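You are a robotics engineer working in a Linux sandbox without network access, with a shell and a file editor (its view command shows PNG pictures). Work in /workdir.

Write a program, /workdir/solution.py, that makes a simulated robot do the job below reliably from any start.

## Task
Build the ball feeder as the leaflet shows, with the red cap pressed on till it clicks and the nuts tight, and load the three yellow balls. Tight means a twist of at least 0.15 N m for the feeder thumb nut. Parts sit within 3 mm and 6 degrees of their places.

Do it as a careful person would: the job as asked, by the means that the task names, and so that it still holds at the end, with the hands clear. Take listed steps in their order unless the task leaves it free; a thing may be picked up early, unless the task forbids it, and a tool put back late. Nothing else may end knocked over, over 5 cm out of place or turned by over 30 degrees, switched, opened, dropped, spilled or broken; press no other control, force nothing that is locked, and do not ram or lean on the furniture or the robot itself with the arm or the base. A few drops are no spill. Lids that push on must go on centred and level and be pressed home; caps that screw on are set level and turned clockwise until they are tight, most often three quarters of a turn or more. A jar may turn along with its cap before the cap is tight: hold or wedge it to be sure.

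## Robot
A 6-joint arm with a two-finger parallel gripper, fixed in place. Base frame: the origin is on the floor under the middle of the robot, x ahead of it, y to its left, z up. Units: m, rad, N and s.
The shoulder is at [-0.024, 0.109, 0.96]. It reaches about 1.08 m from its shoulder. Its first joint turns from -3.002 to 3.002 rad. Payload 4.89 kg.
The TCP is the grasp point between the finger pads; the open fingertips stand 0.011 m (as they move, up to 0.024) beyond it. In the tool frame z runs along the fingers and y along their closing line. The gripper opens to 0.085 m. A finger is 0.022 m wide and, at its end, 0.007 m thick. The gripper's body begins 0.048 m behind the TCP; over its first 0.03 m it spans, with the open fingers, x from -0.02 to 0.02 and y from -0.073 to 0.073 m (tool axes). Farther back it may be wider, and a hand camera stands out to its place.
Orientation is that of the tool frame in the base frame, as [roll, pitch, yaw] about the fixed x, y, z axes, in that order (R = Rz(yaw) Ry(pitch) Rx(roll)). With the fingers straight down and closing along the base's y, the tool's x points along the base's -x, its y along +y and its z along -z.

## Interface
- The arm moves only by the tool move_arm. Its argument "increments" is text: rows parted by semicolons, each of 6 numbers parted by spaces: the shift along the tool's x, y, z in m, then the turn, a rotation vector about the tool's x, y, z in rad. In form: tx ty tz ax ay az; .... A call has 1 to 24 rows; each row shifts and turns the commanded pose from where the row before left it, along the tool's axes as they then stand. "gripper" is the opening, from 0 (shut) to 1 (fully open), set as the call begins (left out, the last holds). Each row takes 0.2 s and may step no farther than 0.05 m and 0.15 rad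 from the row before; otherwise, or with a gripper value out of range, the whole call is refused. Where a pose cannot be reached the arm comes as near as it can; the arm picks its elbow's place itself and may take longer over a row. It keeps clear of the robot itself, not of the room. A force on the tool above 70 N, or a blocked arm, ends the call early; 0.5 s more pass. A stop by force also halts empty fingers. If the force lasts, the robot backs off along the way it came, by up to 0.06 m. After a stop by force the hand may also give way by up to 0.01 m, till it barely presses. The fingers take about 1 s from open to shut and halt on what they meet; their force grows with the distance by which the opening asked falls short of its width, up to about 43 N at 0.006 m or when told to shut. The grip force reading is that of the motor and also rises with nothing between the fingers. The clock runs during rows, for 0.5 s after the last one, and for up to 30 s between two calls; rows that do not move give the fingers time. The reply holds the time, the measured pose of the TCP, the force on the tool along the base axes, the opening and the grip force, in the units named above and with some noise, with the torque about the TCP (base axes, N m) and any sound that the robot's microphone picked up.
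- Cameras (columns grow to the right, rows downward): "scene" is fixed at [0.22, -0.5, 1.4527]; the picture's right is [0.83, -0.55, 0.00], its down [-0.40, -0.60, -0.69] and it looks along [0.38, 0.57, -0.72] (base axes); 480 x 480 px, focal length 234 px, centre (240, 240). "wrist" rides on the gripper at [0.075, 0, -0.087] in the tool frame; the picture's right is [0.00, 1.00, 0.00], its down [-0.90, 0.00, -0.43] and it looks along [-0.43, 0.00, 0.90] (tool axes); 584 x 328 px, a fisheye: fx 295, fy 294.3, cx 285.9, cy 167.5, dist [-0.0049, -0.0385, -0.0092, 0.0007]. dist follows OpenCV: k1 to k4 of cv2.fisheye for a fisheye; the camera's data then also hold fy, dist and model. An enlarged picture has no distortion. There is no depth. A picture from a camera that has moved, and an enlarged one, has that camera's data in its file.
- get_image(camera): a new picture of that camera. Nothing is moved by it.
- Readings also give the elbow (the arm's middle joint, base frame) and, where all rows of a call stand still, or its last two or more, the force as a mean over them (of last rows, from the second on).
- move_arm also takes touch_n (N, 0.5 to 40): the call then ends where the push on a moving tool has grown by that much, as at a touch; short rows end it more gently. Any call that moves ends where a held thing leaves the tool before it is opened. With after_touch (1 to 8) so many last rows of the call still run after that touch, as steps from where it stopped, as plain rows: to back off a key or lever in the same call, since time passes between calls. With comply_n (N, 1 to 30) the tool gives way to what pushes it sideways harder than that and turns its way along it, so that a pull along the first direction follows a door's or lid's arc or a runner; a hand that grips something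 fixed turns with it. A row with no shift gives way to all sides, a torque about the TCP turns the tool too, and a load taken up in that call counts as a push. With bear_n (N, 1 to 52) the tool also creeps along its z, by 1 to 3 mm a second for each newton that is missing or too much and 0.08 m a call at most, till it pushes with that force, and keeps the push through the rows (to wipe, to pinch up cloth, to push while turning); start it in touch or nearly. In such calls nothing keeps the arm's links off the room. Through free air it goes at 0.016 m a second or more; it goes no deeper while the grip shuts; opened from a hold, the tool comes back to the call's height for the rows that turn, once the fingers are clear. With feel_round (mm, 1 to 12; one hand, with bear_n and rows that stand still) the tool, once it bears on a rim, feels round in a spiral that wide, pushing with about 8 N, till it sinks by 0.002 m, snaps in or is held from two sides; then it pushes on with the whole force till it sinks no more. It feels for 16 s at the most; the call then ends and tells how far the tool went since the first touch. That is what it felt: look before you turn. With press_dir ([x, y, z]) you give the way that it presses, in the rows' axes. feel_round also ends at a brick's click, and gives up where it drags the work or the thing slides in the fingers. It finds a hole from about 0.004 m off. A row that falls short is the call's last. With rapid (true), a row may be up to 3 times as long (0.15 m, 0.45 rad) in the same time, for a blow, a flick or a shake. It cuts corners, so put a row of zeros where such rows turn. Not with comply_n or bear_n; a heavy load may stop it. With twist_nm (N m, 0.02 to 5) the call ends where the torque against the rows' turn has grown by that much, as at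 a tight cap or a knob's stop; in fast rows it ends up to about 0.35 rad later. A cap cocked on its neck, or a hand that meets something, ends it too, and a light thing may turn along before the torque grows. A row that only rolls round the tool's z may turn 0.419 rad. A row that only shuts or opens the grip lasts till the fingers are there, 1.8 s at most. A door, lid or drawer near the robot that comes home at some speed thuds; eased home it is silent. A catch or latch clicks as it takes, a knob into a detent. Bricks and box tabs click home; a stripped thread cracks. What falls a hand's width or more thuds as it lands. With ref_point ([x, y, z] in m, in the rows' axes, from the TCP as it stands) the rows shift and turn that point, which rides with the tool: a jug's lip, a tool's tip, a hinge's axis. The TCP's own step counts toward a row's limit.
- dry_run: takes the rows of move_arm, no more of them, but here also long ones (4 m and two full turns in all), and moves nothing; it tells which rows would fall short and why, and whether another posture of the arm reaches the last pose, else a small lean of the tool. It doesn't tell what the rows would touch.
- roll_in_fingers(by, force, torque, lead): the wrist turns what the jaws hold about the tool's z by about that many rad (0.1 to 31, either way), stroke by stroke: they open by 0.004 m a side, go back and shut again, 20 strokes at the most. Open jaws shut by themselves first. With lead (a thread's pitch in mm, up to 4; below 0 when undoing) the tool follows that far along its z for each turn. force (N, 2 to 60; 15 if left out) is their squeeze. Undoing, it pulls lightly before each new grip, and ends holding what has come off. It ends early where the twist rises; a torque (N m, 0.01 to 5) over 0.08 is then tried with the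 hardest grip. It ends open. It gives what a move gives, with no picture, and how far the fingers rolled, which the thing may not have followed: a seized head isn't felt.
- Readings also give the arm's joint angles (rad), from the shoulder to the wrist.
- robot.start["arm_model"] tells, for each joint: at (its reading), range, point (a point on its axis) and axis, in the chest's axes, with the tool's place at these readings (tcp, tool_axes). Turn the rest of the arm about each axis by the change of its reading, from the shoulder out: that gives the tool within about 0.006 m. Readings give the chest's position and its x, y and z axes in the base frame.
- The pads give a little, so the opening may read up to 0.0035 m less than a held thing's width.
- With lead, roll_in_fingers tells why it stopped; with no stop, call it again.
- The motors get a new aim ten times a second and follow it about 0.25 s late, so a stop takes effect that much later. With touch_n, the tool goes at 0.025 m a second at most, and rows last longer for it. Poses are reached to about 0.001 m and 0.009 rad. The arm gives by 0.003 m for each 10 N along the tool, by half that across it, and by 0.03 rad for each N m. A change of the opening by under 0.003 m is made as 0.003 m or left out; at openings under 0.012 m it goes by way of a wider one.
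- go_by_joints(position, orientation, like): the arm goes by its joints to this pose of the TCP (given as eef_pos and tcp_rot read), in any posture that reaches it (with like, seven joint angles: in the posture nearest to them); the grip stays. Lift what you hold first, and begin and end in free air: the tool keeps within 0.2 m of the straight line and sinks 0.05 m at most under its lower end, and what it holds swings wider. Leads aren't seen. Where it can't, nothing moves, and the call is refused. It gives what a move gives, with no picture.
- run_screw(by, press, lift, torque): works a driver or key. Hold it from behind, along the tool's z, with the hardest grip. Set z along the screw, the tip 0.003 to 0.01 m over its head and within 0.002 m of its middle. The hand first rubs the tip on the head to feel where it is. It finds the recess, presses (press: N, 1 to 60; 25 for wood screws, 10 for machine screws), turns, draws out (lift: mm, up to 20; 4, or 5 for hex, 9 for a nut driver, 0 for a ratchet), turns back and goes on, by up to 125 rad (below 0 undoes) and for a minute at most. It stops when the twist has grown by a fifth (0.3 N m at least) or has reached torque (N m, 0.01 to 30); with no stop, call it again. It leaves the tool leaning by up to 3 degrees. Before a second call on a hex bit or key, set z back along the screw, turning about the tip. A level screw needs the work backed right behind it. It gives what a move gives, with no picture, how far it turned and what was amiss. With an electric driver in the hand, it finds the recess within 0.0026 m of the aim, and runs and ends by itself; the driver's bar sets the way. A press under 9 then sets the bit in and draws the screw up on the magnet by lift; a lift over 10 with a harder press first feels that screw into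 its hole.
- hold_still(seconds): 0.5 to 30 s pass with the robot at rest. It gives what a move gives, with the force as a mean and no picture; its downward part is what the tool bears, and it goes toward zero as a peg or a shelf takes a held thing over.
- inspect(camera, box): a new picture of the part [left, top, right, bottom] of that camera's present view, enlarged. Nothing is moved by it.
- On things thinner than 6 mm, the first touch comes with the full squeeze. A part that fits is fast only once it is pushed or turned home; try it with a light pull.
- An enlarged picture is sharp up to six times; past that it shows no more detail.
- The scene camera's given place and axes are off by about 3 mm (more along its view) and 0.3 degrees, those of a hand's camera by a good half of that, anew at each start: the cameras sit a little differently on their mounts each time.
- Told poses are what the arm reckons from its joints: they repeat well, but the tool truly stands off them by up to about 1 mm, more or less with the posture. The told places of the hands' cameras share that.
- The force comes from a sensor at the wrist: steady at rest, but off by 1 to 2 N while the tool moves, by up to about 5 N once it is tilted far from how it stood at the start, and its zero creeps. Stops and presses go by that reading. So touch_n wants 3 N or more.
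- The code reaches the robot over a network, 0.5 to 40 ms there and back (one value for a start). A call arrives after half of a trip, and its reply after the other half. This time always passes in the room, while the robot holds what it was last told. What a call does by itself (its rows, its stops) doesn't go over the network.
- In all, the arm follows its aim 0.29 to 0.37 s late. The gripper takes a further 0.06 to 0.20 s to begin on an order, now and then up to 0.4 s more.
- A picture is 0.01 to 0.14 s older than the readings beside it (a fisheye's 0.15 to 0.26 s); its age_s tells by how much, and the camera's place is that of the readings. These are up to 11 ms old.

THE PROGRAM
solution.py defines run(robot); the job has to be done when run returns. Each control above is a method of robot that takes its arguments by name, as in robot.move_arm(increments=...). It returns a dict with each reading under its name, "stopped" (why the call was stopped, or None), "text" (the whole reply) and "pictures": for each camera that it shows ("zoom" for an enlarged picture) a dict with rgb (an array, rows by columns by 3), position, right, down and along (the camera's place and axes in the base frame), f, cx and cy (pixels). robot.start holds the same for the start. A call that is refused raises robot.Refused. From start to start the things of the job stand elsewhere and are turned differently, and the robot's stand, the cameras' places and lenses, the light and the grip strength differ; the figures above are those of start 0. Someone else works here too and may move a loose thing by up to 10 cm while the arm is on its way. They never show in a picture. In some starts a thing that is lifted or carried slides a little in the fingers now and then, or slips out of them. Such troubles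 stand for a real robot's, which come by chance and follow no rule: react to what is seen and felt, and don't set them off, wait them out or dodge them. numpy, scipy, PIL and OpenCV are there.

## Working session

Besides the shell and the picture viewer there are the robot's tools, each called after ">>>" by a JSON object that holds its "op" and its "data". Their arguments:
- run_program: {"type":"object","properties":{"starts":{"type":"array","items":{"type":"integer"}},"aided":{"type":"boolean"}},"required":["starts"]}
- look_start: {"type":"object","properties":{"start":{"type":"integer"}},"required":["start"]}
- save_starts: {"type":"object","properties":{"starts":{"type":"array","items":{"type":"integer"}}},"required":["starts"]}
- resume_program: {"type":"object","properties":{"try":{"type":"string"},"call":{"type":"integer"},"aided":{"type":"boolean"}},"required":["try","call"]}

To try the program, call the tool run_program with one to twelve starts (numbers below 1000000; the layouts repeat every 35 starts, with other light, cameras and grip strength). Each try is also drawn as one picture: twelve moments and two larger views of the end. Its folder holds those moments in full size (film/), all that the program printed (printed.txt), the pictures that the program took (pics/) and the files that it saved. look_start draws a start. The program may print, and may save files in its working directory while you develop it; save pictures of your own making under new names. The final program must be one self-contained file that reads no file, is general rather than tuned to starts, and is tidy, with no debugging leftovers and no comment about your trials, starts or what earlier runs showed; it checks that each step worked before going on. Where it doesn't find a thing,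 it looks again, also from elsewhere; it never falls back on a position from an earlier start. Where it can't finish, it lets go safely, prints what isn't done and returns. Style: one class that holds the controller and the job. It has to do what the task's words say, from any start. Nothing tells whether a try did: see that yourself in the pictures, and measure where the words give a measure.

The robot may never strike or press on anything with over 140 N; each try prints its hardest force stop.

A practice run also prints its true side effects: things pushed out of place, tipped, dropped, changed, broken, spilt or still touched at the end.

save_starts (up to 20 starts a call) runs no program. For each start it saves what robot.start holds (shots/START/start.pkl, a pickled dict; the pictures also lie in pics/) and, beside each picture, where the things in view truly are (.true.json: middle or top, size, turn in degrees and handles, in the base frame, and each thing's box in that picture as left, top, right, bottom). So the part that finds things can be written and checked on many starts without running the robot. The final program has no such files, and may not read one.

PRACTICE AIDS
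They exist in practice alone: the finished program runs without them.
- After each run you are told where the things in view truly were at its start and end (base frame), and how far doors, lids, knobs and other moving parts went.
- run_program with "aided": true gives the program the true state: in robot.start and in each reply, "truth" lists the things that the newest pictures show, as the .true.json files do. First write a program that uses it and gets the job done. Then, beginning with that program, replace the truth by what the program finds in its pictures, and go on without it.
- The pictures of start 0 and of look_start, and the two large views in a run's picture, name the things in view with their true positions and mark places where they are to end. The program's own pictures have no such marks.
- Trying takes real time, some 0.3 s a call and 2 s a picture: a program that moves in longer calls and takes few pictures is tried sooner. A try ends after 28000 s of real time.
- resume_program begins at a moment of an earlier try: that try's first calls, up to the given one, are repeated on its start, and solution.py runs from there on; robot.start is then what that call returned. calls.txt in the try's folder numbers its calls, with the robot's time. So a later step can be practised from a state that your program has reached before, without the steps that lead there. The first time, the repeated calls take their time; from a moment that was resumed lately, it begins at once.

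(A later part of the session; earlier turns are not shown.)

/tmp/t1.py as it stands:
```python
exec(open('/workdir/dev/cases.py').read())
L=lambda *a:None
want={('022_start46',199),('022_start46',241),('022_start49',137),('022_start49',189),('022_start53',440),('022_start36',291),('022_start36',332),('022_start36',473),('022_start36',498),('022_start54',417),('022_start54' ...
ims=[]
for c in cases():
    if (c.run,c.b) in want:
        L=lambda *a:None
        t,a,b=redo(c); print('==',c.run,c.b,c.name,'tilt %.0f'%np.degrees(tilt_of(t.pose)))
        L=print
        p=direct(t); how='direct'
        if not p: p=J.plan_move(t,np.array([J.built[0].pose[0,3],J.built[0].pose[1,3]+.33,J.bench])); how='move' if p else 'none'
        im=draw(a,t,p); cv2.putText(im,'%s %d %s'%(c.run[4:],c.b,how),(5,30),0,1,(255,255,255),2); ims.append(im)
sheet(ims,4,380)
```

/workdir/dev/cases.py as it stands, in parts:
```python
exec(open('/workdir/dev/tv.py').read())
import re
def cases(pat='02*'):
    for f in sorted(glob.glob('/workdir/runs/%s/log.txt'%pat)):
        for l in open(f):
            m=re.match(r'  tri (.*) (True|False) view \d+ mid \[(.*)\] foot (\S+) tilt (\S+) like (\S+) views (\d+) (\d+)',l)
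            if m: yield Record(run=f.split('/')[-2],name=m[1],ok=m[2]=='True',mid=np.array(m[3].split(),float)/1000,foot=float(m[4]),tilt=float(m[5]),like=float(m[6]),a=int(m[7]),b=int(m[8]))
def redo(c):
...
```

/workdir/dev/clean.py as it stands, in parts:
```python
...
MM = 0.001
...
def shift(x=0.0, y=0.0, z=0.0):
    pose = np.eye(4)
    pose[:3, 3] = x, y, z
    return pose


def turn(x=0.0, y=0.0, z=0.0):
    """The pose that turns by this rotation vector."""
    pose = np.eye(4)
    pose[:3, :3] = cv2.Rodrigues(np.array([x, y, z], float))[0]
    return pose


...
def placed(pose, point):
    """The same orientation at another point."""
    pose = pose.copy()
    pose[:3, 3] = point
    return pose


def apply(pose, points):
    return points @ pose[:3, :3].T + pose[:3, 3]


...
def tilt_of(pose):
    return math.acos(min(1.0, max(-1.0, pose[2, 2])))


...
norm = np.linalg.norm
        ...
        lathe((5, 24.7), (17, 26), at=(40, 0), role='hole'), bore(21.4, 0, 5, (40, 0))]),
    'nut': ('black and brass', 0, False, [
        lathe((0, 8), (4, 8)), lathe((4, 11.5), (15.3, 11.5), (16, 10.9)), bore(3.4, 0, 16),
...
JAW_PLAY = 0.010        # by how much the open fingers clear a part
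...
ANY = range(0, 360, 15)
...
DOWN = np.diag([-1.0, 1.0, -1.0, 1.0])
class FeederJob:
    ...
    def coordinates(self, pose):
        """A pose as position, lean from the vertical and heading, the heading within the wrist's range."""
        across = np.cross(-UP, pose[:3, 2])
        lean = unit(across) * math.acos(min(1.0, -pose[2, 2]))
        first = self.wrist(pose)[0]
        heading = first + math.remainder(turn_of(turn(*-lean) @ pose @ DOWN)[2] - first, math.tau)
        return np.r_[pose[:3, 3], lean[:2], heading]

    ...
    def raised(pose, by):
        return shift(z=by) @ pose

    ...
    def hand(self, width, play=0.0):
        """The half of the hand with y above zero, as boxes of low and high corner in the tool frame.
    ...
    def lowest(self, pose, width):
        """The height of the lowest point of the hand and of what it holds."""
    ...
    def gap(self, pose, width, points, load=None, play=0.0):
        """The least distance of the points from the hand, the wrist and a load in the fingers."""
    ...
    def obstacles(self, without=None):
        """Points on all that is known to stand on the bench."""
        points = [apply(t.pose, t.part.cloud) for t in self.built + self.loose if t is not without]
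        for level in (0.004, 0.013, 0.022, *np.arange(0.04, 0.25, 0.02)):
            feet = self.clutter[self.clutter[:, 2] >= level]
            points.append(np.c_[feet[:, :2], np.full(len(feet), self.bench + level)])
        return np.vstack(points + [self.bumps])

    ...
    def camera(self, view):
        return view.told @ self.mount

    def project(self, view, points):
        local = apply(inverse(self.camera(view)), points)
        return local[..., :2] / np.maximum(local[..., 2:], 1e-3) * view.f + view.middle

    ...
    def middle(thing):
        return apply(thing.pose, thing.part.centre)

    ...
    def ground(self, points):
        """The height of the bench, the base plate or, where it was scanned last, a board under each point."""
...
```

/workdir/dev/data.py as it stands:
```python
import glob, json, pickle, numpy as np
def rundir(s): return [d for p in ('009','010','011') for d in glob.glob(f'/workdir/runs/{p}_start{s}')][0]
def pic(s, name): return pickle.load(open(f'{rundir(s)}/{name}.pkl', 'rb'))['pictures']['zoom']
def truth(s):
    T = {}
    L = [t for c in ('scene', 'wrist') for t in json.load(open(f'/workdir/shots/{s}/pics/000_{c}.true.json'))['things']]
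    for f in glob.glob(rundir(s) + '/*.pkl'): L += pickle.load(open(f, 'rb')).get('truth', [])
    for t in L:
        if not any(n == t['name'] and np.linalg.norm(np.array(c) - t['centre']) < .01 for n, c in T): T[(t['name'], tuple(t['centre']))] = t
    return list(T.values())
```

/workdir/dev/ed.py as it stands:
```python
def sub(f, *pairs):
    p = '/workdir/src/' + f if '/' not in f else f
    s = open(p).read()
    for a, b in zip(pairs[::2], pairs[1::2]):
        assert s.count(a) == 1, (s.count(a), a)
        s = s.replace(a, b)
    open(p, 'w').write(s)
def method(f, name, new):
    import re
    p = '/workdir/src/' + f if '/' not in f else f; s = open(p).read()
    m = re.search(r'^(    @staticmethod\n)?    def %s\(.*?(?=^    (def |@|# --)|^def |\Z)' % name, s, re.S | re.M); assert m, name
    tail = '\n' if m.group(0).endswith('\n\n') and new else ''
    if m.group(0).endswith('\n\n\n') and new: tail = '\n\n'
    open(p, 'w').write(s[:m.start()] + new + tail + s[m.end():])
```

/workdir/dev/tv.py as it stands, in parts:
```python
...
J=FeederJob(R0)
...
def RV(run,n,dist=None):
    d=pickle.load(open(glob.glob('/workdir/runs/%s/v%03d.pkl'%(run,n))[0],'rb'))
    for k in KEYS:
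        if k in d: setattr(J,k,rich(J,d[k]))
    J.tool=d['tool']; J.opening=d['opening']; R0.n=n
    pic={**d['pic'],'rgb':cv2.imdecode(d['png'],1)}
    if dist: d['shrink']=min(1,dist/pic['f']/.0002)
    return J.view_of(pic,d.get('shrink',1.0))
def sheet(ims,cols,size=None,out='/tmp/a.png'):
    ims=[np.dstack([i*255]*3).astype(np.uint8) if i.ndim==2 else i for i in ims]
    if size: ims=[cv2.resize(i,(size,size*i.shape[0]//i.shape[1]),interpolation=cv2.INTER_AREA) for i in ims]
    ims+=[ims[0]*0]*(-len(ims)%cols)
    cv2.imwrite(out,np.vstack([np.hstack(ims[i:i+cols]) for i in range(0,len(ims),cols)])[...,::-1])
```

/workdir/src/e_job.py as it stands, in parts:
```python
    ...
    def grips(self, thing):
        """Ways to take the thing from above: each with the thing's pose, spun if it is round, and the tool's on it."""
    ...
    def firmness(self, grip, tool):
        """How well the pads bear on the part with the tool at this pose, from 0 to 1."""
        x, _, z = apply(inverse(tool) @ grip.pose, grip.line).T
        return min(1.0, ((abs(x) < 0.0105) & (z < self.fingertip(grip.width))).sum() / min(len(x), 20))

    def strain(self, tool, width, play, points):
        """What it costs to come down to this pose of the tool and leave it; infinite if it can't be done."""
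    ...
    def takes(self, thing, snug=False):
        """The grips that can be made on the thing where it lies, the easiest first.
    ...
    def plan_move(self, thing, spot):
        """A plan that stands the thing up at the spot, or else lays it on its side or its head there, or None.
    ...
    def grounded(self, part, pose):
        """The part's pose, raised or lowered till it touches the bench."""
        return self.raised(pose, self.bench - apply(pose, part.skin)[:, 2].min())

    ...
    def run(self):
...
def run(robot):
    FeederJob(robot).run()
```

View /tmp/a.png

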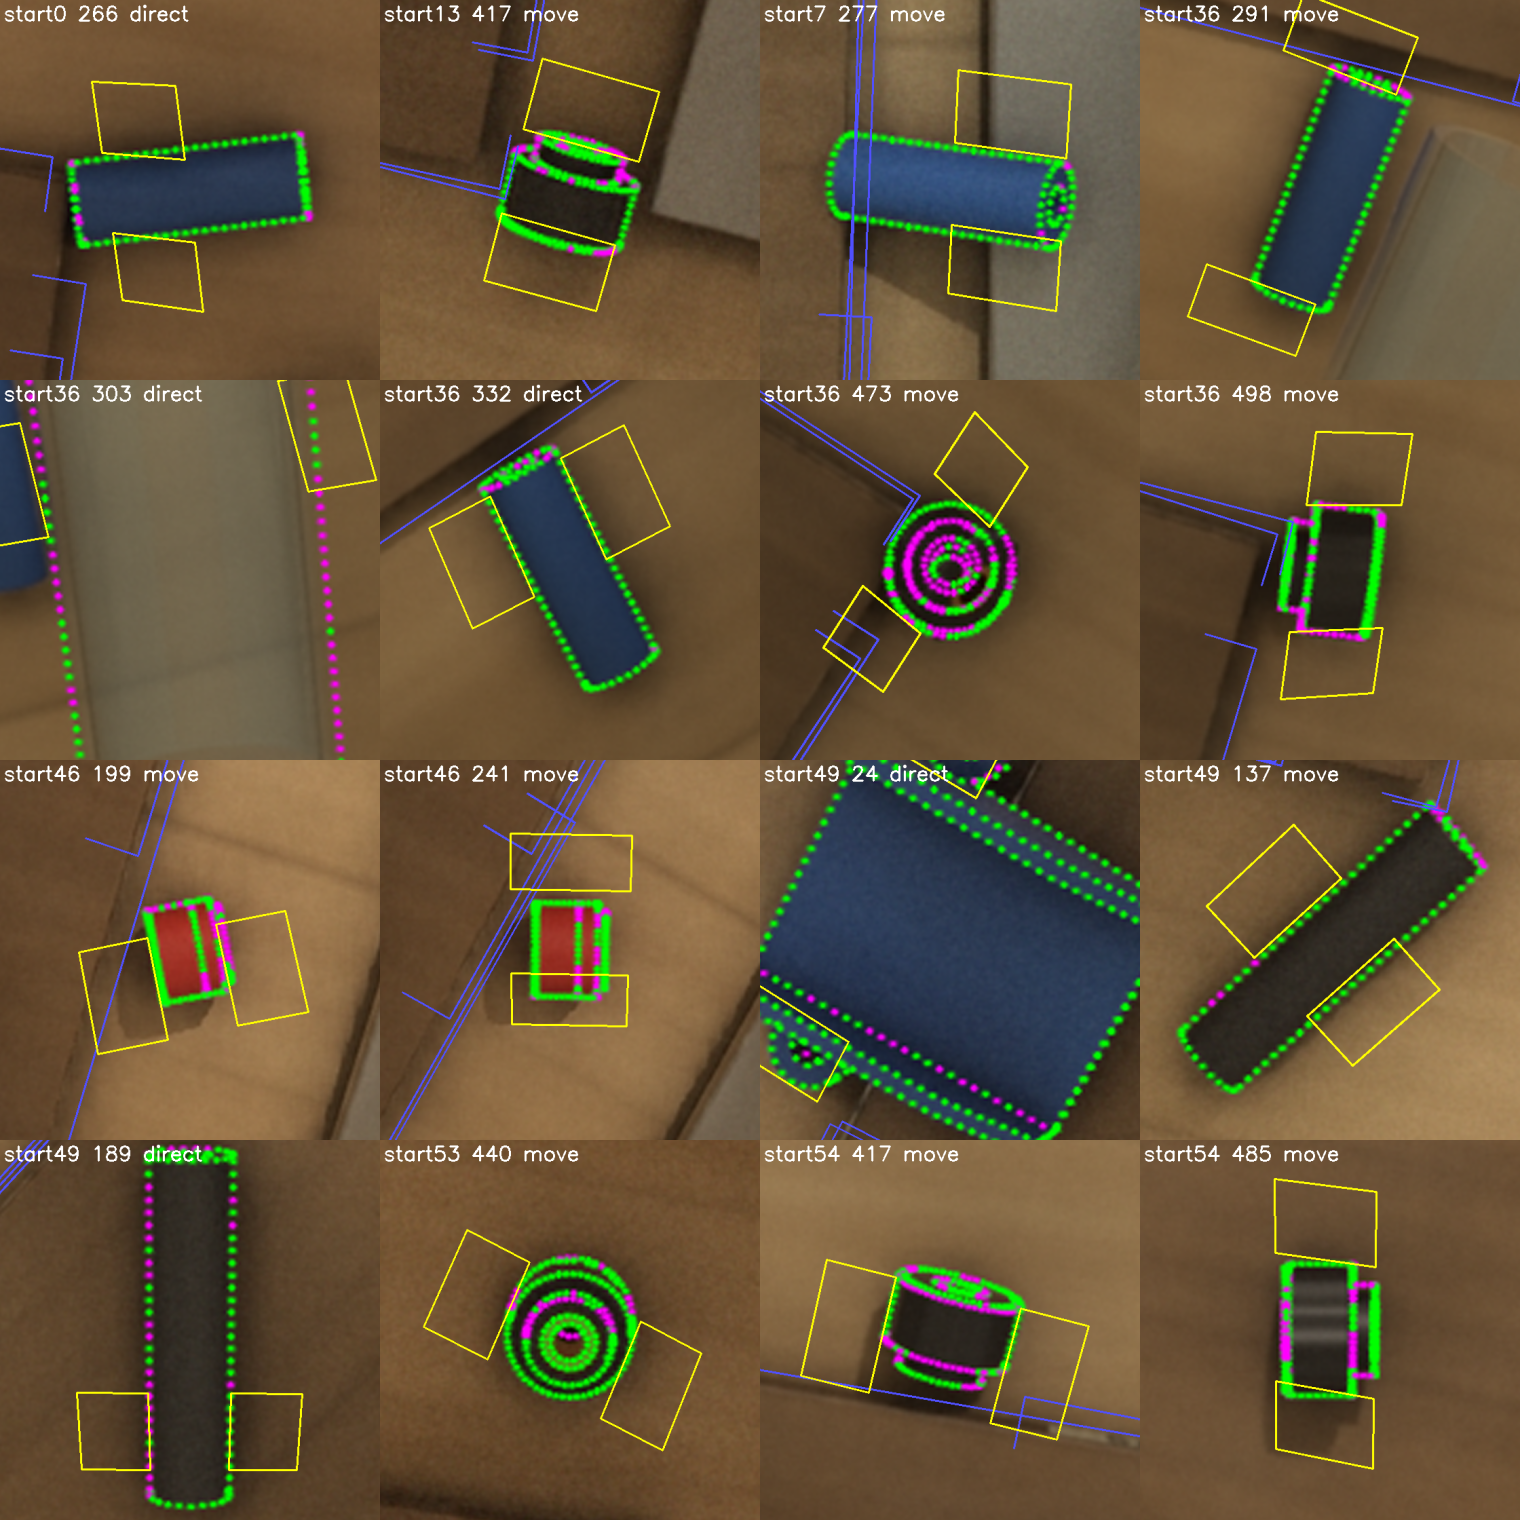

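```bash
cd /workdir && cat > /tmp/t2.py <<'EOF'
exec(open('/workdir/dev/cases.py').read())
L=lambda *a:None
for c in cases('022_start46'):
    if c.b in (199,241):
        t,a,b=redo(c)
        pts=J.obstacles(without=t); near=pts[norm(pts-J.middle(t),axis=1)<.045]; print(len(near), ((near-[*J.middle(t)[:2],J.bench])*1000).round(0)[:40].tolist())
        own=apply(t.pose,t.part.cloud)
        for g in J.grips(t):
            take=g.pose@g.tool; sl=tilt_of(take@DOWN)
            if sl<.3:
                soles = apply(take, np.array([(x * high[0], side * y, high[2]) for low, high in J.hand(g.width, .01)[:3] for x in (-1, -0.5, 0, 0.5, 1) for y in (low[1], high[1]) for side in (1, -1)]))
                lift=max(0,(J.ground(soles)+.0015-soles[:,2]).max()); take=J.raised(take,lift)
                print('w%.0f sl%.2f cost %.2f lift %.1f firm %.2f own %.1f gap %.1f strain %.1f'%(g.width*1000,sl,g.cost,lift*1000,J.firmness(g,take),1000*J.gap(take,g.width+.01,own),1000*J.gap(take,g.width,pts,play=.01),J.strain(take,g.width,.01,pts))) if g.cost in (0,.3,.04) else 0
EOF
python3 /tmp/t2.py
```

```text
36 [[-1.0, 44.0, 1.0], [19.0, 40.0, 1.0], [14.0, 40.0, 1.0], [9.0, 40.0, 1.0], [4.0, 39.0, 1.0], [-0.0, 39.0, 1.0], [-6.0, 39.0, 1.0], [-11.0, 39.0, 1.0], [-16.0, 39.0, 1.0], [-21.0, 39.0, 1.0], [19.0, 39.0, 8.0], [14.0, 39.0, 8.0], [9.0, 38.0, 8.0], [4.0, 38.0, 8.0], [-0.0, 38.0, 8.0], [-6.0, 38.0, 8.0], [-11.0, 38.0, 8.0], [-16.0, 38.0, 8.0], [-21.0, 37.0, 8.0], [4.0, 44.0, 11.0], [-1.0, 44.0, 11.0], [-7.0, 44.0, 11.0], [19.0, 40.0, 11.0], [14.0, 40.0, 11.0], [9.0, 40.0, 11.0], [4.0, 40.0, 11.0], [-0.0, 39.0, 11.0], [-6.0, 39.0, 11.0], [-11.0, 39.0, 11.0], [-16.0, 39.0, 11.0], [-21.0, 39.0, 11.0], [15.0, -40.0, 4.0], [18.0, -37.0, 4.0], [15.0, -40.0, 13.0], [18.0, -37.0, 13.0], [18.0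, -37.0, 22.0]]
w17 sl0.07 cost 0.00 lift 12.0 firm 0.00 own 5.5 gap 1.7 strain 2.2
w17 sl0.07 cost 0.04 lift 12.1 firm 0.00 own 5.5 gap 1.8 strain 2.2
w17 sl0.27 cost 0.00 lift 12.6 firm 0.00 own 2.8 gap 0.0 strain inf
w17 sl0.27 cost 0.04 lift 15.7 firm 0.00 own 2.7 gap 0.0 strain inf
w17 sl0.27 cost 0.00 lift 17.2 firm 0.00 own 2.8 gap 23.9 strain 0.2
w17 sl0.27 cost 0.04 lift 16.9 firm 0.00 own 2.6 gap 20.0 strain 0.2
w13 sl0.27 cost 0.30 lift 9.2 firm 0.40 own 4.6 gap 0.9 strain inf
w13 sl0.27 cost 0.30 lift 9.2 firm 0.40 own 4.6 gap 0.9 strain inf
w17 sl0.07 cost 0.00 lift 12.0 firm 0.00 own 5.5 gap 14.7 strain 0.3
w17 sl0.07 cost 0.04 lift 12.1 firm 0.00 own 5.5 gap 17.9 strain 0.2
w13 sl0.07 cost 0.30 lift 6.6 firm 0.65 own 4.8 gap 0.0 strain inf
w13 sl0.07 cost 0.30 lift 6.6 firm 0.65 own 4.8 gap 0.0 strain inf
w17 sl0.27 cost 0.00 lift 12.6 firm 0.00 own 2.8 gap 11.9 strain 0.3
w17 sl0.27 cost 0.04 lift 15.7 firm 0.00 own 2.7 gap 16.9 strain 0.2
w13 sl0.27 cost 0.30 lift 8.3 firm 0.50 own 4.6 gap 0.0 strain inf
w13 sl0.27 cost 0.30 lift 8.3 firm 0.50 own 4.6 gap 0.0 strain inf
w17 sl0.27 cost 0.00 lift 17.2 firm 0.00 own 2.8 gap 0.0 strain inf
w17 sl0.27 cost 0.04 lift 16.9 firm 0.00 own 2.6 gap 0.0 strain inf
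40 [[4.0, 44.0, 1.0], [-1.0, 44.0, 1.0], [-7.0, 43.0, 1.0], [18.0, 40.0, 1.0], [14.0, 39.0, 1.0], [9.0, 39.0, 1.0], [4.0, 39.0, 1.0], [-0.0, 39.0, 1.0], [-6.0, 39.0, 1.0], [-11.0, 39.0, 1.0], [-16.0, 38.0, 1.0], [-21.0, 38.0, 1.0], [19.0, 38.0, 8.0], [14.0, 38.0, 8.0], [9.0, 38.0, 8.0], [4.0, 38.0, 8.0], [-0.0, 38.0, 8.0], [-6.0, 37.0, 8.0], [-11.0, 37.0, 8.0], [-16.0, 37.0, 8.0], [-21.0, 37.0, 8.0], [9.0, 44.0, 11.0], [4.0, 44.0, 11.0], [-1.0, 44.0, 11.0], [-7.0, 43.0, 11.0], [-11.0, 43.0, 11.0], [18.0, 40.0, 11.0], [14.0, 39.0, 11.0], [9.0, 39.0, 11.0], [4.0, 39.0, 11.0], [-0.0, 39.0, 11.0], [-6.0, 39.0, 11.0], [-11.0, 39.0, 11.0], [-16.0, 38.0, 11.0], [-21.0, 38.0, 11.0], [16.0, -41.0, 4.0], [19.0, -38.0, 4.0], [16.0, -41.0, 13.0], [19.0, -38.0, 13.0], [19.0, -38.0, 22.0]]
w17 sl0.00 cost 0.00 lift 11.8 firm 0.00 own 5.3 gap 7.1 strain 0.3
w17 sl0.00 cost 0.04 lift 11.8 firm 0.00 own 5.3 gap 7.1 strain 0.3
w17 sl0.26 cost 0.00 lift 13.6 firm 0.00 own 2.8 gap 2.5 strain 1.8
w17 sl0.26 cost 0.04 lift 17.0 firm 0.00 own 2.9 gap 5.7 strain 0.5
w17 sl0.26 cost 0.00 lift 17.0 firm 0.00 own 3.1 gap 25.3 strain 0.2
w17 sl0.26 cost 0.04 lift 17.0 firm 0.00 own 3.1 gap 21.4 strain 0.2
w13 sl0.26 cost 0.30 lift 9.5 firm 0.40 own 5.2 gap 5.0 strain 0.7
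w13 sl0.26 cost 0.30 lift 9.5 firm 0.40 own 5.2 gap 5.0 strain 0.8
w17 sl0.00 cost 0.00 lift 11.8 firm 0.00 own 5.3 gap 21.7 strain 0.2
w17 sl0.00 cost 0.04 lift 11.8 firm 0.00 own 5.3 gap 22.2 strain 0.2
w13 sl0.00 cost 0.30 lift 6.8 firm 0.60 own 5.2 gap 0.0 strain inf
w13 sl0.00 cost 0.30 lift 6.8 firm 0.60 own 5.2 gap 0.0 strain inf
w17 sl0.26 cost 0.00 lift 13.6 firm 0.00 own 2.8 gap 18.7 strain 0.2
w17 sl0.26 cost 0.04 lift 17.0 firm 0.00 own 2.9 gap 22.1 strain 0.2
w13 sl0.26 cost 0.30 lift 9.5 firm 0.40 own 5.2 gap 0.0 strain inf
w13 sl0.26 cost 0.30 lift 9.5 firm 0.40 own 5.2 gap 0.0 strain inf
w17 sl0.26 cost 0.00 lift 17.0 firm 0.00 own 3.1 gap 0.0 strain inf
w17 sl0.26 cost 0.04 lift 17.0 firm 0.00 own 3.1 gap 0.0 strain inf
```

```bash
cd /workdir && cat > /tmp/e3.py <<'EOF'
exec(open('/workdir/dev/ed.py').read())
method('e_job.py','plan_move','''    def plan_move(self, thing, spot):
        """A plan that stands the thing up at the spot, or else lays it on its side or its head there, or None.

        A squat part may be let go at a slant, from which it drops into the stance by itself.
        """
        part, grips = thing.part, self.takes(thing, snug=True)
        slants = (0.0, 0.35, -0.35) if part.height < 2 * part.radius and not part.folds else (0.0,)
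        for tilts in [(0.0,)] if part.folds else [(0.0,), (math.pi / 2, -math.pi / 2), (math.pi,)]:
            targets = [placed(turn(z=a) @ turn(y=tilt + slant), spot) @ shift(*-part.centre)
                       for slant in slants for tilt in tilts for a in np.radians(ANY)]
            plan = self.plan(thing, grips, [self.grounded(part, pose) for pose in targets])
            if plan:
                return plan
''')
method('e_job.py','plan','''    def plan(self, thing, grips, targets, steepest=1.0):
        """The best of the grips to take the thing to one of the target poses, or None."""
        points = self.obstacles(without=thing)
        points = points[norm(points - targets[0][:3, 3], axis=1) < 0.4]
        targets = np.array(targets)
        floors = [apply(target, thing.part.cloud)[:, 2].min() + MM / 2 for target in targets]
        askew = abs(np.sin(2 * np.arccos(np.clip(targets[:, 2, 2], -1, 1))))
        best, strains = Record(cost=math.inf), {}
        for grip in grips:
            puts = targets @ grip.tool
            slants = np.arccos(np.clip(-puts[:, 2, 2], -1, 1))
            costs = grip.cost + 2 * slants ** 2 + askew / 2
            for k in np.flatnonzero((costs < best.cost) & (slants <= steepest)):
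                key = tuple(puts[k].round(3).ravel())
                if key not in strains:
                    clear = self.lowest(puts[k], grip.width + JAW_PLAY) > floors[k]
                    strains[key] = self.strain(puts[k], grip.width, JAW_PLAY, points) if clear else math.inf
                if costs[k] + strains[key] < best.cost:
                    swing = abs(self.coordinates(puts[k])[5] - self.coordinates(grip.pose @ grip.tool)[5])
                    best = min(best, Record(cost=costs[k] + strains[key] + 0.03 * swing, grip=grip, target=targets[k]),
                               key=lambda option: option.cost)
        return best if best.cost < math.inf else None
''')
EOF
python3 /tmp/e3.py && ./build.sh dev && sed -i 's/print(.==.,c.run,c.b,c.name,\(.*\))$/print("==",c.run,c.b,c.name,\1)/' /tmp/t1.py && python3 /tmp/t1.py | grep -v "takes" | paste - - | cut -c1-210
```

```text
1695 solution.py
== 021_start0 266 short spacer tilt 90	  plan short spacer 1.6s cost 4.18 width 15 play 10 firm 1.00 low 1.7 take [ 43.17  12.72 -73.59] put [ -4.4  -44.88  -5.44] to tilt 0
== 021_start13 417 nut tilt 90	  plan nut 0.1s cost 1.76 width 16 play 10 firm 0.90 low 9.5 take [-0.   -0.   87.85] put [-14.18 -14.18  45.  ] to tilt 70
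== 021_start7 277 short spacer tilt 65	  plan short spacer 0.2s cost 2.04 width 15 play 10 firm 1.00 low 11.2 take [ 25.18  -1.21 -92.76] put [ 0. -0. 30.] to tilt 90
== 022_start36 291 short spacer tilt 90	  plan short spacer 0.1s cost 4.81 width 42 play 6 firm 0.50 low 9.5 take [-0.   -0.   84.18] put [ 0.  0. 30.] to tilt 90
== 022_start36 303 tube tilt 90	  plan tube 0.1s cost 3.70 width 48 play 10 firm 1.00 low 3.0 take [-18.06 -33.09  -3.58] put [ 27.33  47.66 -29.85] to tilt 0
== 022_start36 332 short spacer tilt 90	  plan short spacer 0.5s cost 4.45 width 15 play 10 firm 1.00 low 1.7 take [  -3.41  -34.83 -185.59] put [  0.13 -55.04   0.18] to tilt 0
== 022_start36 473 nut tilt 161	  plan nut 0.1s cost 2.45 width 24 play 10 firm 0.80 low 5.8 take [-14.82   8.93  42.5 ] put [ 30.26  17.47 120.  ] to tilt 110
== 022_start36 498 nut tilt 90	  plan nut 0.1s cost 2.89 width 24 play 10 firm 1.00 low 1.7 take [-34.55  -5.6  -80.8 ] put [ 24.71  24.71 -45.  ] to tilt 20
== 022_start46 199 cap tilt 94	  plan cap 0.1s cost 2.69 width 17 play 6 firm 1.00 low 2.2 take [-10.58  11.41 117.08] put [ 0.  0. 45.] to tilt 90
== 022_start46 241 cap tilt 90	  plan cap 0.2s cost 2.57 width 17 play 6 firm 1.00 low 3.0 take [ -7.17  13.18 118.54] put [-0. -0. 45.] to tilt 90
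== 022_start49 24 chute tilt 17	  plan chute 0.0s cost 1.38 width 50 play 10 firm 1.00 low 12.4 take [   0.26  -17.32 -181.09] put [-0.03  0.   -0.08] to tilt 0
== 022_start49 137 long spacer tilt 90	  plan long spacer 0.7s cost 0.65 width 15 play 10 firm 1.00 low 1.7 take [  0.08   0.12 -34.12] put [  0.   0. -45.] to tilt 90
== 022_start49 189 long spacer tilt 90	  plan long spacer 1.6s cost 4.15 width 15 play 10 firm 1.00 low 9.7 take [ 25.11  24.38 -45.84] put [ -0.01 -55.     0.02] to tilt 0
== 022_start53 440 nut tilt 176	  plan nut 0.1s cost 2.53 width 24 play 10 firm 1.00 low 2.0 take [-11.74 -39.29 -16.64] put [ 17.64  17.64 -45.  ] to tilt 110
== 022_start54 417 nut tilt 90	  plan nut 0.1s cost 0.31 width 24 play 10 firm 1.00 low 9.5 take [-0.   -0.   -5.19] put [ 0.  0. 30.] to tilt 90
== 022_start54 485 nut tilt 90	  plan nut 0.1s cost 2.88 width 24 play 10 firm 1.00 low 9.7 take [ 34.16   7.64 -77.4 ] put [ 17.47 -30.26  30.  ] to tilt 20
```

```bash
cd /workdir && cat > /tmp/t3.py <<'EOF'
exec(open('/workdir/dev/cases.py').read())
L=lambda *a:None
ims=[]
def crop(v,p,im,half=.022):
    c=J.project(v,p); r=half*v.f/norm(p-J.camera(v)[:3,3]); z=95/r
    return cv2.warpAffine(im,np.float32([[z,0,95-z*c[0]],[0,z,95-z*c[1]]]),(190,190),flags=cv2.INTER_CUBIC)
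cs=[c for c in cases() if c.name=='nut' and c.ok]
seen=set(); k=0
for c in cs:
    key=(c.run,tuple((c.mid*200).round()))
    if key in seen: continue
    seen.add(key)
    if c.tilt==0 and k%5: k+=1; continue
    k+=1
    b=RV(c.run,c.b); a=RV(c.run,c.a)
    for v in (a,b):
        im=crop(v,c.mid,v.rgb); im=np.uint8(255*(im/255.)**.6); cv2.putText(im,'%s %d t%.0f'%(c.run[9:],v.n,c.tilt),(3,15),0,.5,(255,255,255),1); ims.append(im)
print(len(ims)); sheet(ims,8)
EOF
python3 /tmp/t3.py
```

```text
42
```

View /tmp/a.png

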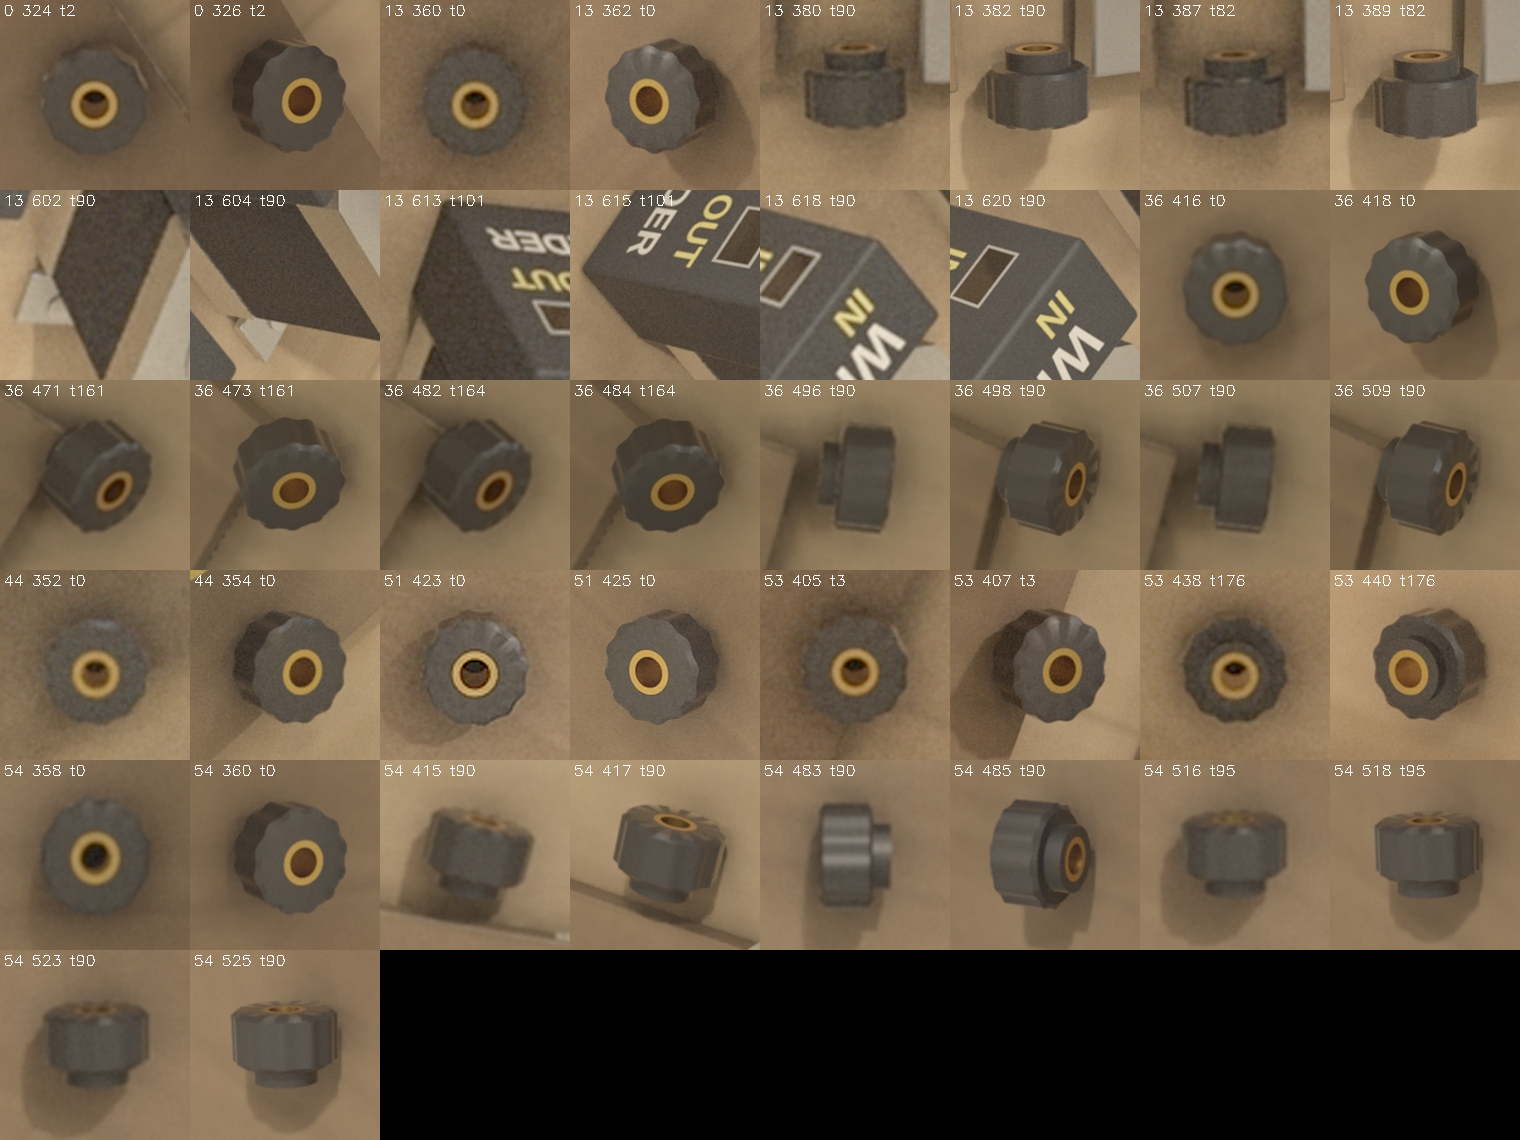

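```bash
cd /workdir && cat > /tmp/t4.py <<'EOF'
exec(open('/workdir/dev/cases.py').read().replace("exec(open('/workdir/dev/tv.py').read())","exec(open('/workdir/dev/tv.py').read().replace(\"clean.py').read()\",\"clean.py').read().replace('len(chosen) < 5','len(chosen) < NN')\"))"))
L=lambda *a:None
for c in cases():
    if c.name in('nut','cap') and (c.tilt>0.5 or c.run.endswith('13')) and not (c.run.endswith('53') and c.b>460) :
        out=[]
        for NN in (5,12,30):
            t0=time.time(); t,a,b=redo(c)
            out.append('none' if t is None else '%s %5.1f %.2f'%('ok' if t.ok else 'NO',np.degrees(tilt_of(t.pose)),t.likeness))
            if t is None: break
        print(c.run,c.b,c.name,c.tilt,c.like,'|',' | '.join(out))
EOF
python3 /tmp/t4.py
```

```text
021_start0 326 nut 2.5 2.64 | ok   2.5 2.64 | ok   2.5 2.64 | ok   2.5 2.64
021_start13 190 cap 0.0 2.81 | ok   0.0 2.81 | ok   0.0 2.81 | ok   0.0 2.81
021_start13 300 nut 0.0 2.65 | ok   0.0 2.65 | ok   0.0 2.65 | ok   0.0 2.65
021_start13 332 nut 0.0 2.63 | ok   0.0 2.63 | ok   0.0 2.63 | ok   0.0 2.64
021_start13 362 nut 0.0 2.56 | ok   0.0 2.56 | ok   0.0 2.56 | ok   0.0 2.56
021_start13 382 nut 90.0 2.21 | ok  90.0 2.21 | ok  90.0 2.31 | ok  90.0 2.41
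021_start13 389 nut 82.1 2.27 | ok  82.1 2.27 | ok  82.1 2.27 | ok  82.1 2.27
021_start13 417 nut 90.0 2.38 | ok  90.0 2.39 | ok  90.0 2.39 | ok  90.0 2.40
021_start13 428 nut 80.4 2.28 | ok  80.4 2.28 | ok  90.0 2.37 | ok  90.0 2.37
021_start13 461 nut 78.9 2.15 | ok  82.9 2.26 | ok  90.0 2.35 | ok  90.0 2.35
021_start13 468 nut 90.0 2.31 | ok  88.1 2.30 | ok  90.0 2.31 | ok  90.0 2.31
021_start13 494 nut 78.0 2.22 | ok  85.7 2.30 | ok  85.7 2.30 | ok  90.0 2.37
021_start13 505 nut 77.3 2.2 | ok  77.3 2.20 | ok  90.0 2.34 | ok  90.0 2.34
021_start13 529 nut 90.0 2.35 | ok  90.0 2.35 | ok  90.0 2.35 | ok  90.0 2.35
021_start13 540 nut 76.8 2.23 | ok  76.8 2.23 | ok  90.0 2.33 | ok  90.0 2.35
021_start13 556 nut 81.6 2.17 | ok  90.0 2.34 | ok  90.0 2.34 | ok  90.0 2.34
021_start13 563 nut 80.2 2.19 | ok  90.0 2.41 | ok  90.0 2.41 | ok  90.0 2.41
021_start13 604 nut 90.0 2.22 | ok  90.0 2.22 | ok  90.0 2.22 | ok  90.0 2.22
021_start13 615 nut 101.0 2.15 | ok 101.0 2.15 | ok 101.0 2.15 | ok 101.0 2.15
021_start13 620 nut 90.0 2.07 | ok 180.0 2.10 | ok 180.0 2.10 | ok 180.0 2.10
022_start36 473 nut 161.0 2.08 | ok 161.0 2.08 | ok 161.0 2.08 | ok 107.9 2.18
022_start36 484 nut 164.5 2.06 | ok 164.5 2.06 | ok 164.5 2.06 | ok  48.3 2.47
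022_start36 498 nut 90.0 2.38 | ok  90.0 2.38 | ok  90.0 2.38 | ok  90.0 2.38
022_start36 509 nut 90.0 2.39 | ok  90.0 2.39 | ok  90.0 2.39 | ok  90.0 2.39
022_start46 199 cap 94.2 2.3 | ok  94.2 2.30 | ok  94.3 2.41 | ok  94.3 2.41
022_start46 206 cap 90.0 2.33 | ok  90.0 2.33 | ok  90.0 2.33 | ok  90.0 2.33
022_start46 218 cap 82.4 2.17 | ok  82.4 2.17 | ok  82.4 2.17 | ok  90.0 2.18
022_start46 229 cap 88.4 2.18 | ok  88.4 2.18 | ok  90.0 2.21 | ok  90.0 2.21
022_start46 241 cap 90.0 2.5 | ok  90.0 2.50 | ok  90.0 2.50 | ok  90.0 2.50
022_start46 248 cap 90.0 2.47 | ok  90.0 2.47 | ok  90.0 2.53 | ok  90.0 2.53
022_start46 259 cap 90.0 2.66 | ok  90.0 2.66 | ok  90.0 2.66 | ok  90.0 2.66
022_start46 270 cap 90.0 2.57 | ok  90.0 2.57 | ok  90.0 2.57 | ok  90.0 2.57
022_start46 275 cap 90.0 2.56 | ok  90.0 2.56 | ok  90.0 2.56 | ok  90.0 2.56
022_start46 286 cap 90.0 2.56 | ok  90.0 2.56 | ok  90.0 2.56 | ok  90.0 2.56
022_start46 291 cap 90.0 2.58 | ok  90.0 2.58 | ok  90.0 2.58 | ok  90.0 2.58
022_start46 302 cap 105.7 2.26 | ok 105.7 2.26 | ok 105.7 2.26 | ok  90.0 2.52
022_start53 221 cap 1.7 2.79 | ok   1.7 2.79 | ok   1.7 2.79 | ok   1.7 2.79
022_start53 407 nut 2.8 2.49 | ok   2.8 2.49 | ok   2.8 2.49 | ok   0.0 2.60
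022_start53 440 nut 176.0 2.39 | ok 176.0 2.39 | ok 176.0 2.39 | ok 176.0 2.39
022_start53 451 nut 176.2 2.38 | ok 176.2 2.38 | ok 176.2 2.38 | ok 176.2 2.38
022_start53 456 nut 176.7 2.45 | ok 176.7 2.45 | ok 176.7 2.45 | ok 176.7 2.45
022_start54 417 nut 90.0 2.26 | ok  90.0 2.26 | ok  90.0 2.26 | ok  90.0 2.26
022_start54 424 nut 90.0 2.23 | ok  90.0 2.23 | ok  90.0 2.23 | ok  90.0 2.23
022_start54 438 nut 90.0 1.3 | NO  90.0 1.30 | NO  90.0 1.30 | NO  90.0 1.30
022_start54 443 nut 90.0 1.58 | NO  90.0 1.58 | NO  90.0 1.60 | NO  90.0 1.60
022_start54 448 nut 90.0 1.67 | NO  90.0 1.67 | NO  90.0 1.67 | NO  90.0 1.67
022_start54 453 nut 90.0 2.26 | ok  90.0 2.26 | ok  90.0 2.26 | ok  90.0 2.26
022_start54 460 nut 93.9 2.3 | ok  93.9 2.30 | ok  93.9 2.30 | ok  93.9 2.30
022_start54 485 nut 90.0 2.33 | ok  90.0 2.33 | ok  90.0 2.33 | ok  90.0 2.33
022_start54 496 nut 90.0 2.35 | ok  90.0 2.35 | ok  90.0 2.35 | ok  90.0 2.35
022_start54 518 nut 95.0 2.25 | ok  95.0 2.25 | ok  95.0 2.25 | ok  90.0 2.27
022_start54 525 nut 90.0 2.33 | ok  90.0 2.33 | ok  90.0 2.33 | ok  90.0 2.33
```

```bash
cd /workdir && cat > /tmp/t5.py <<'EOF'
exec(open('/workdir/dev/cases.py').read())
L=lambda *a:None
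ims=[]
def crop(v,p,im,half=.022):
    c=J.project(v,p); r=half*v.f/norm(p-J.camera(v)[:3,3]); z=95/r
    return cv2.warpAffine(im,np.float32([[z,0,95-z*c[0]],[0,z,95-z*c[1]]]),(190,190),flags=cv2.INTER_NEAREST)
want={('022_start36',473),('022_start53',440),('022_start54',417),('022_start51',425),('021_start13',382),('021_start13',604),('022_start44',354),('022_start53',407),('022_start54',485),('022_start36',498)}
for c in cases():
    if (c.run,c.b) not in want: continue
    b=RV(c.run,c.b); a=RV(c.run,c.a)
    for v in (a,b):
        im=crop(v,c.mid,v.rgb); im=np.uint8(255*(im/255.)**.6); cv2.putText(im,'%s %d t%.0f'%(c.run[9:],v.n,c.tilt),(3,15),0,.5,(255,255,255),1); ims.append(im)
        ims.append(crop(v,c.mid,np.uint8(255*np.dstack([v.colours['black and brass'],v.colours['black'],v.colours['black']]))))
sheet(ims,8)
EOF
python3 /tmp/t5.py
```

```text
(no output)
```

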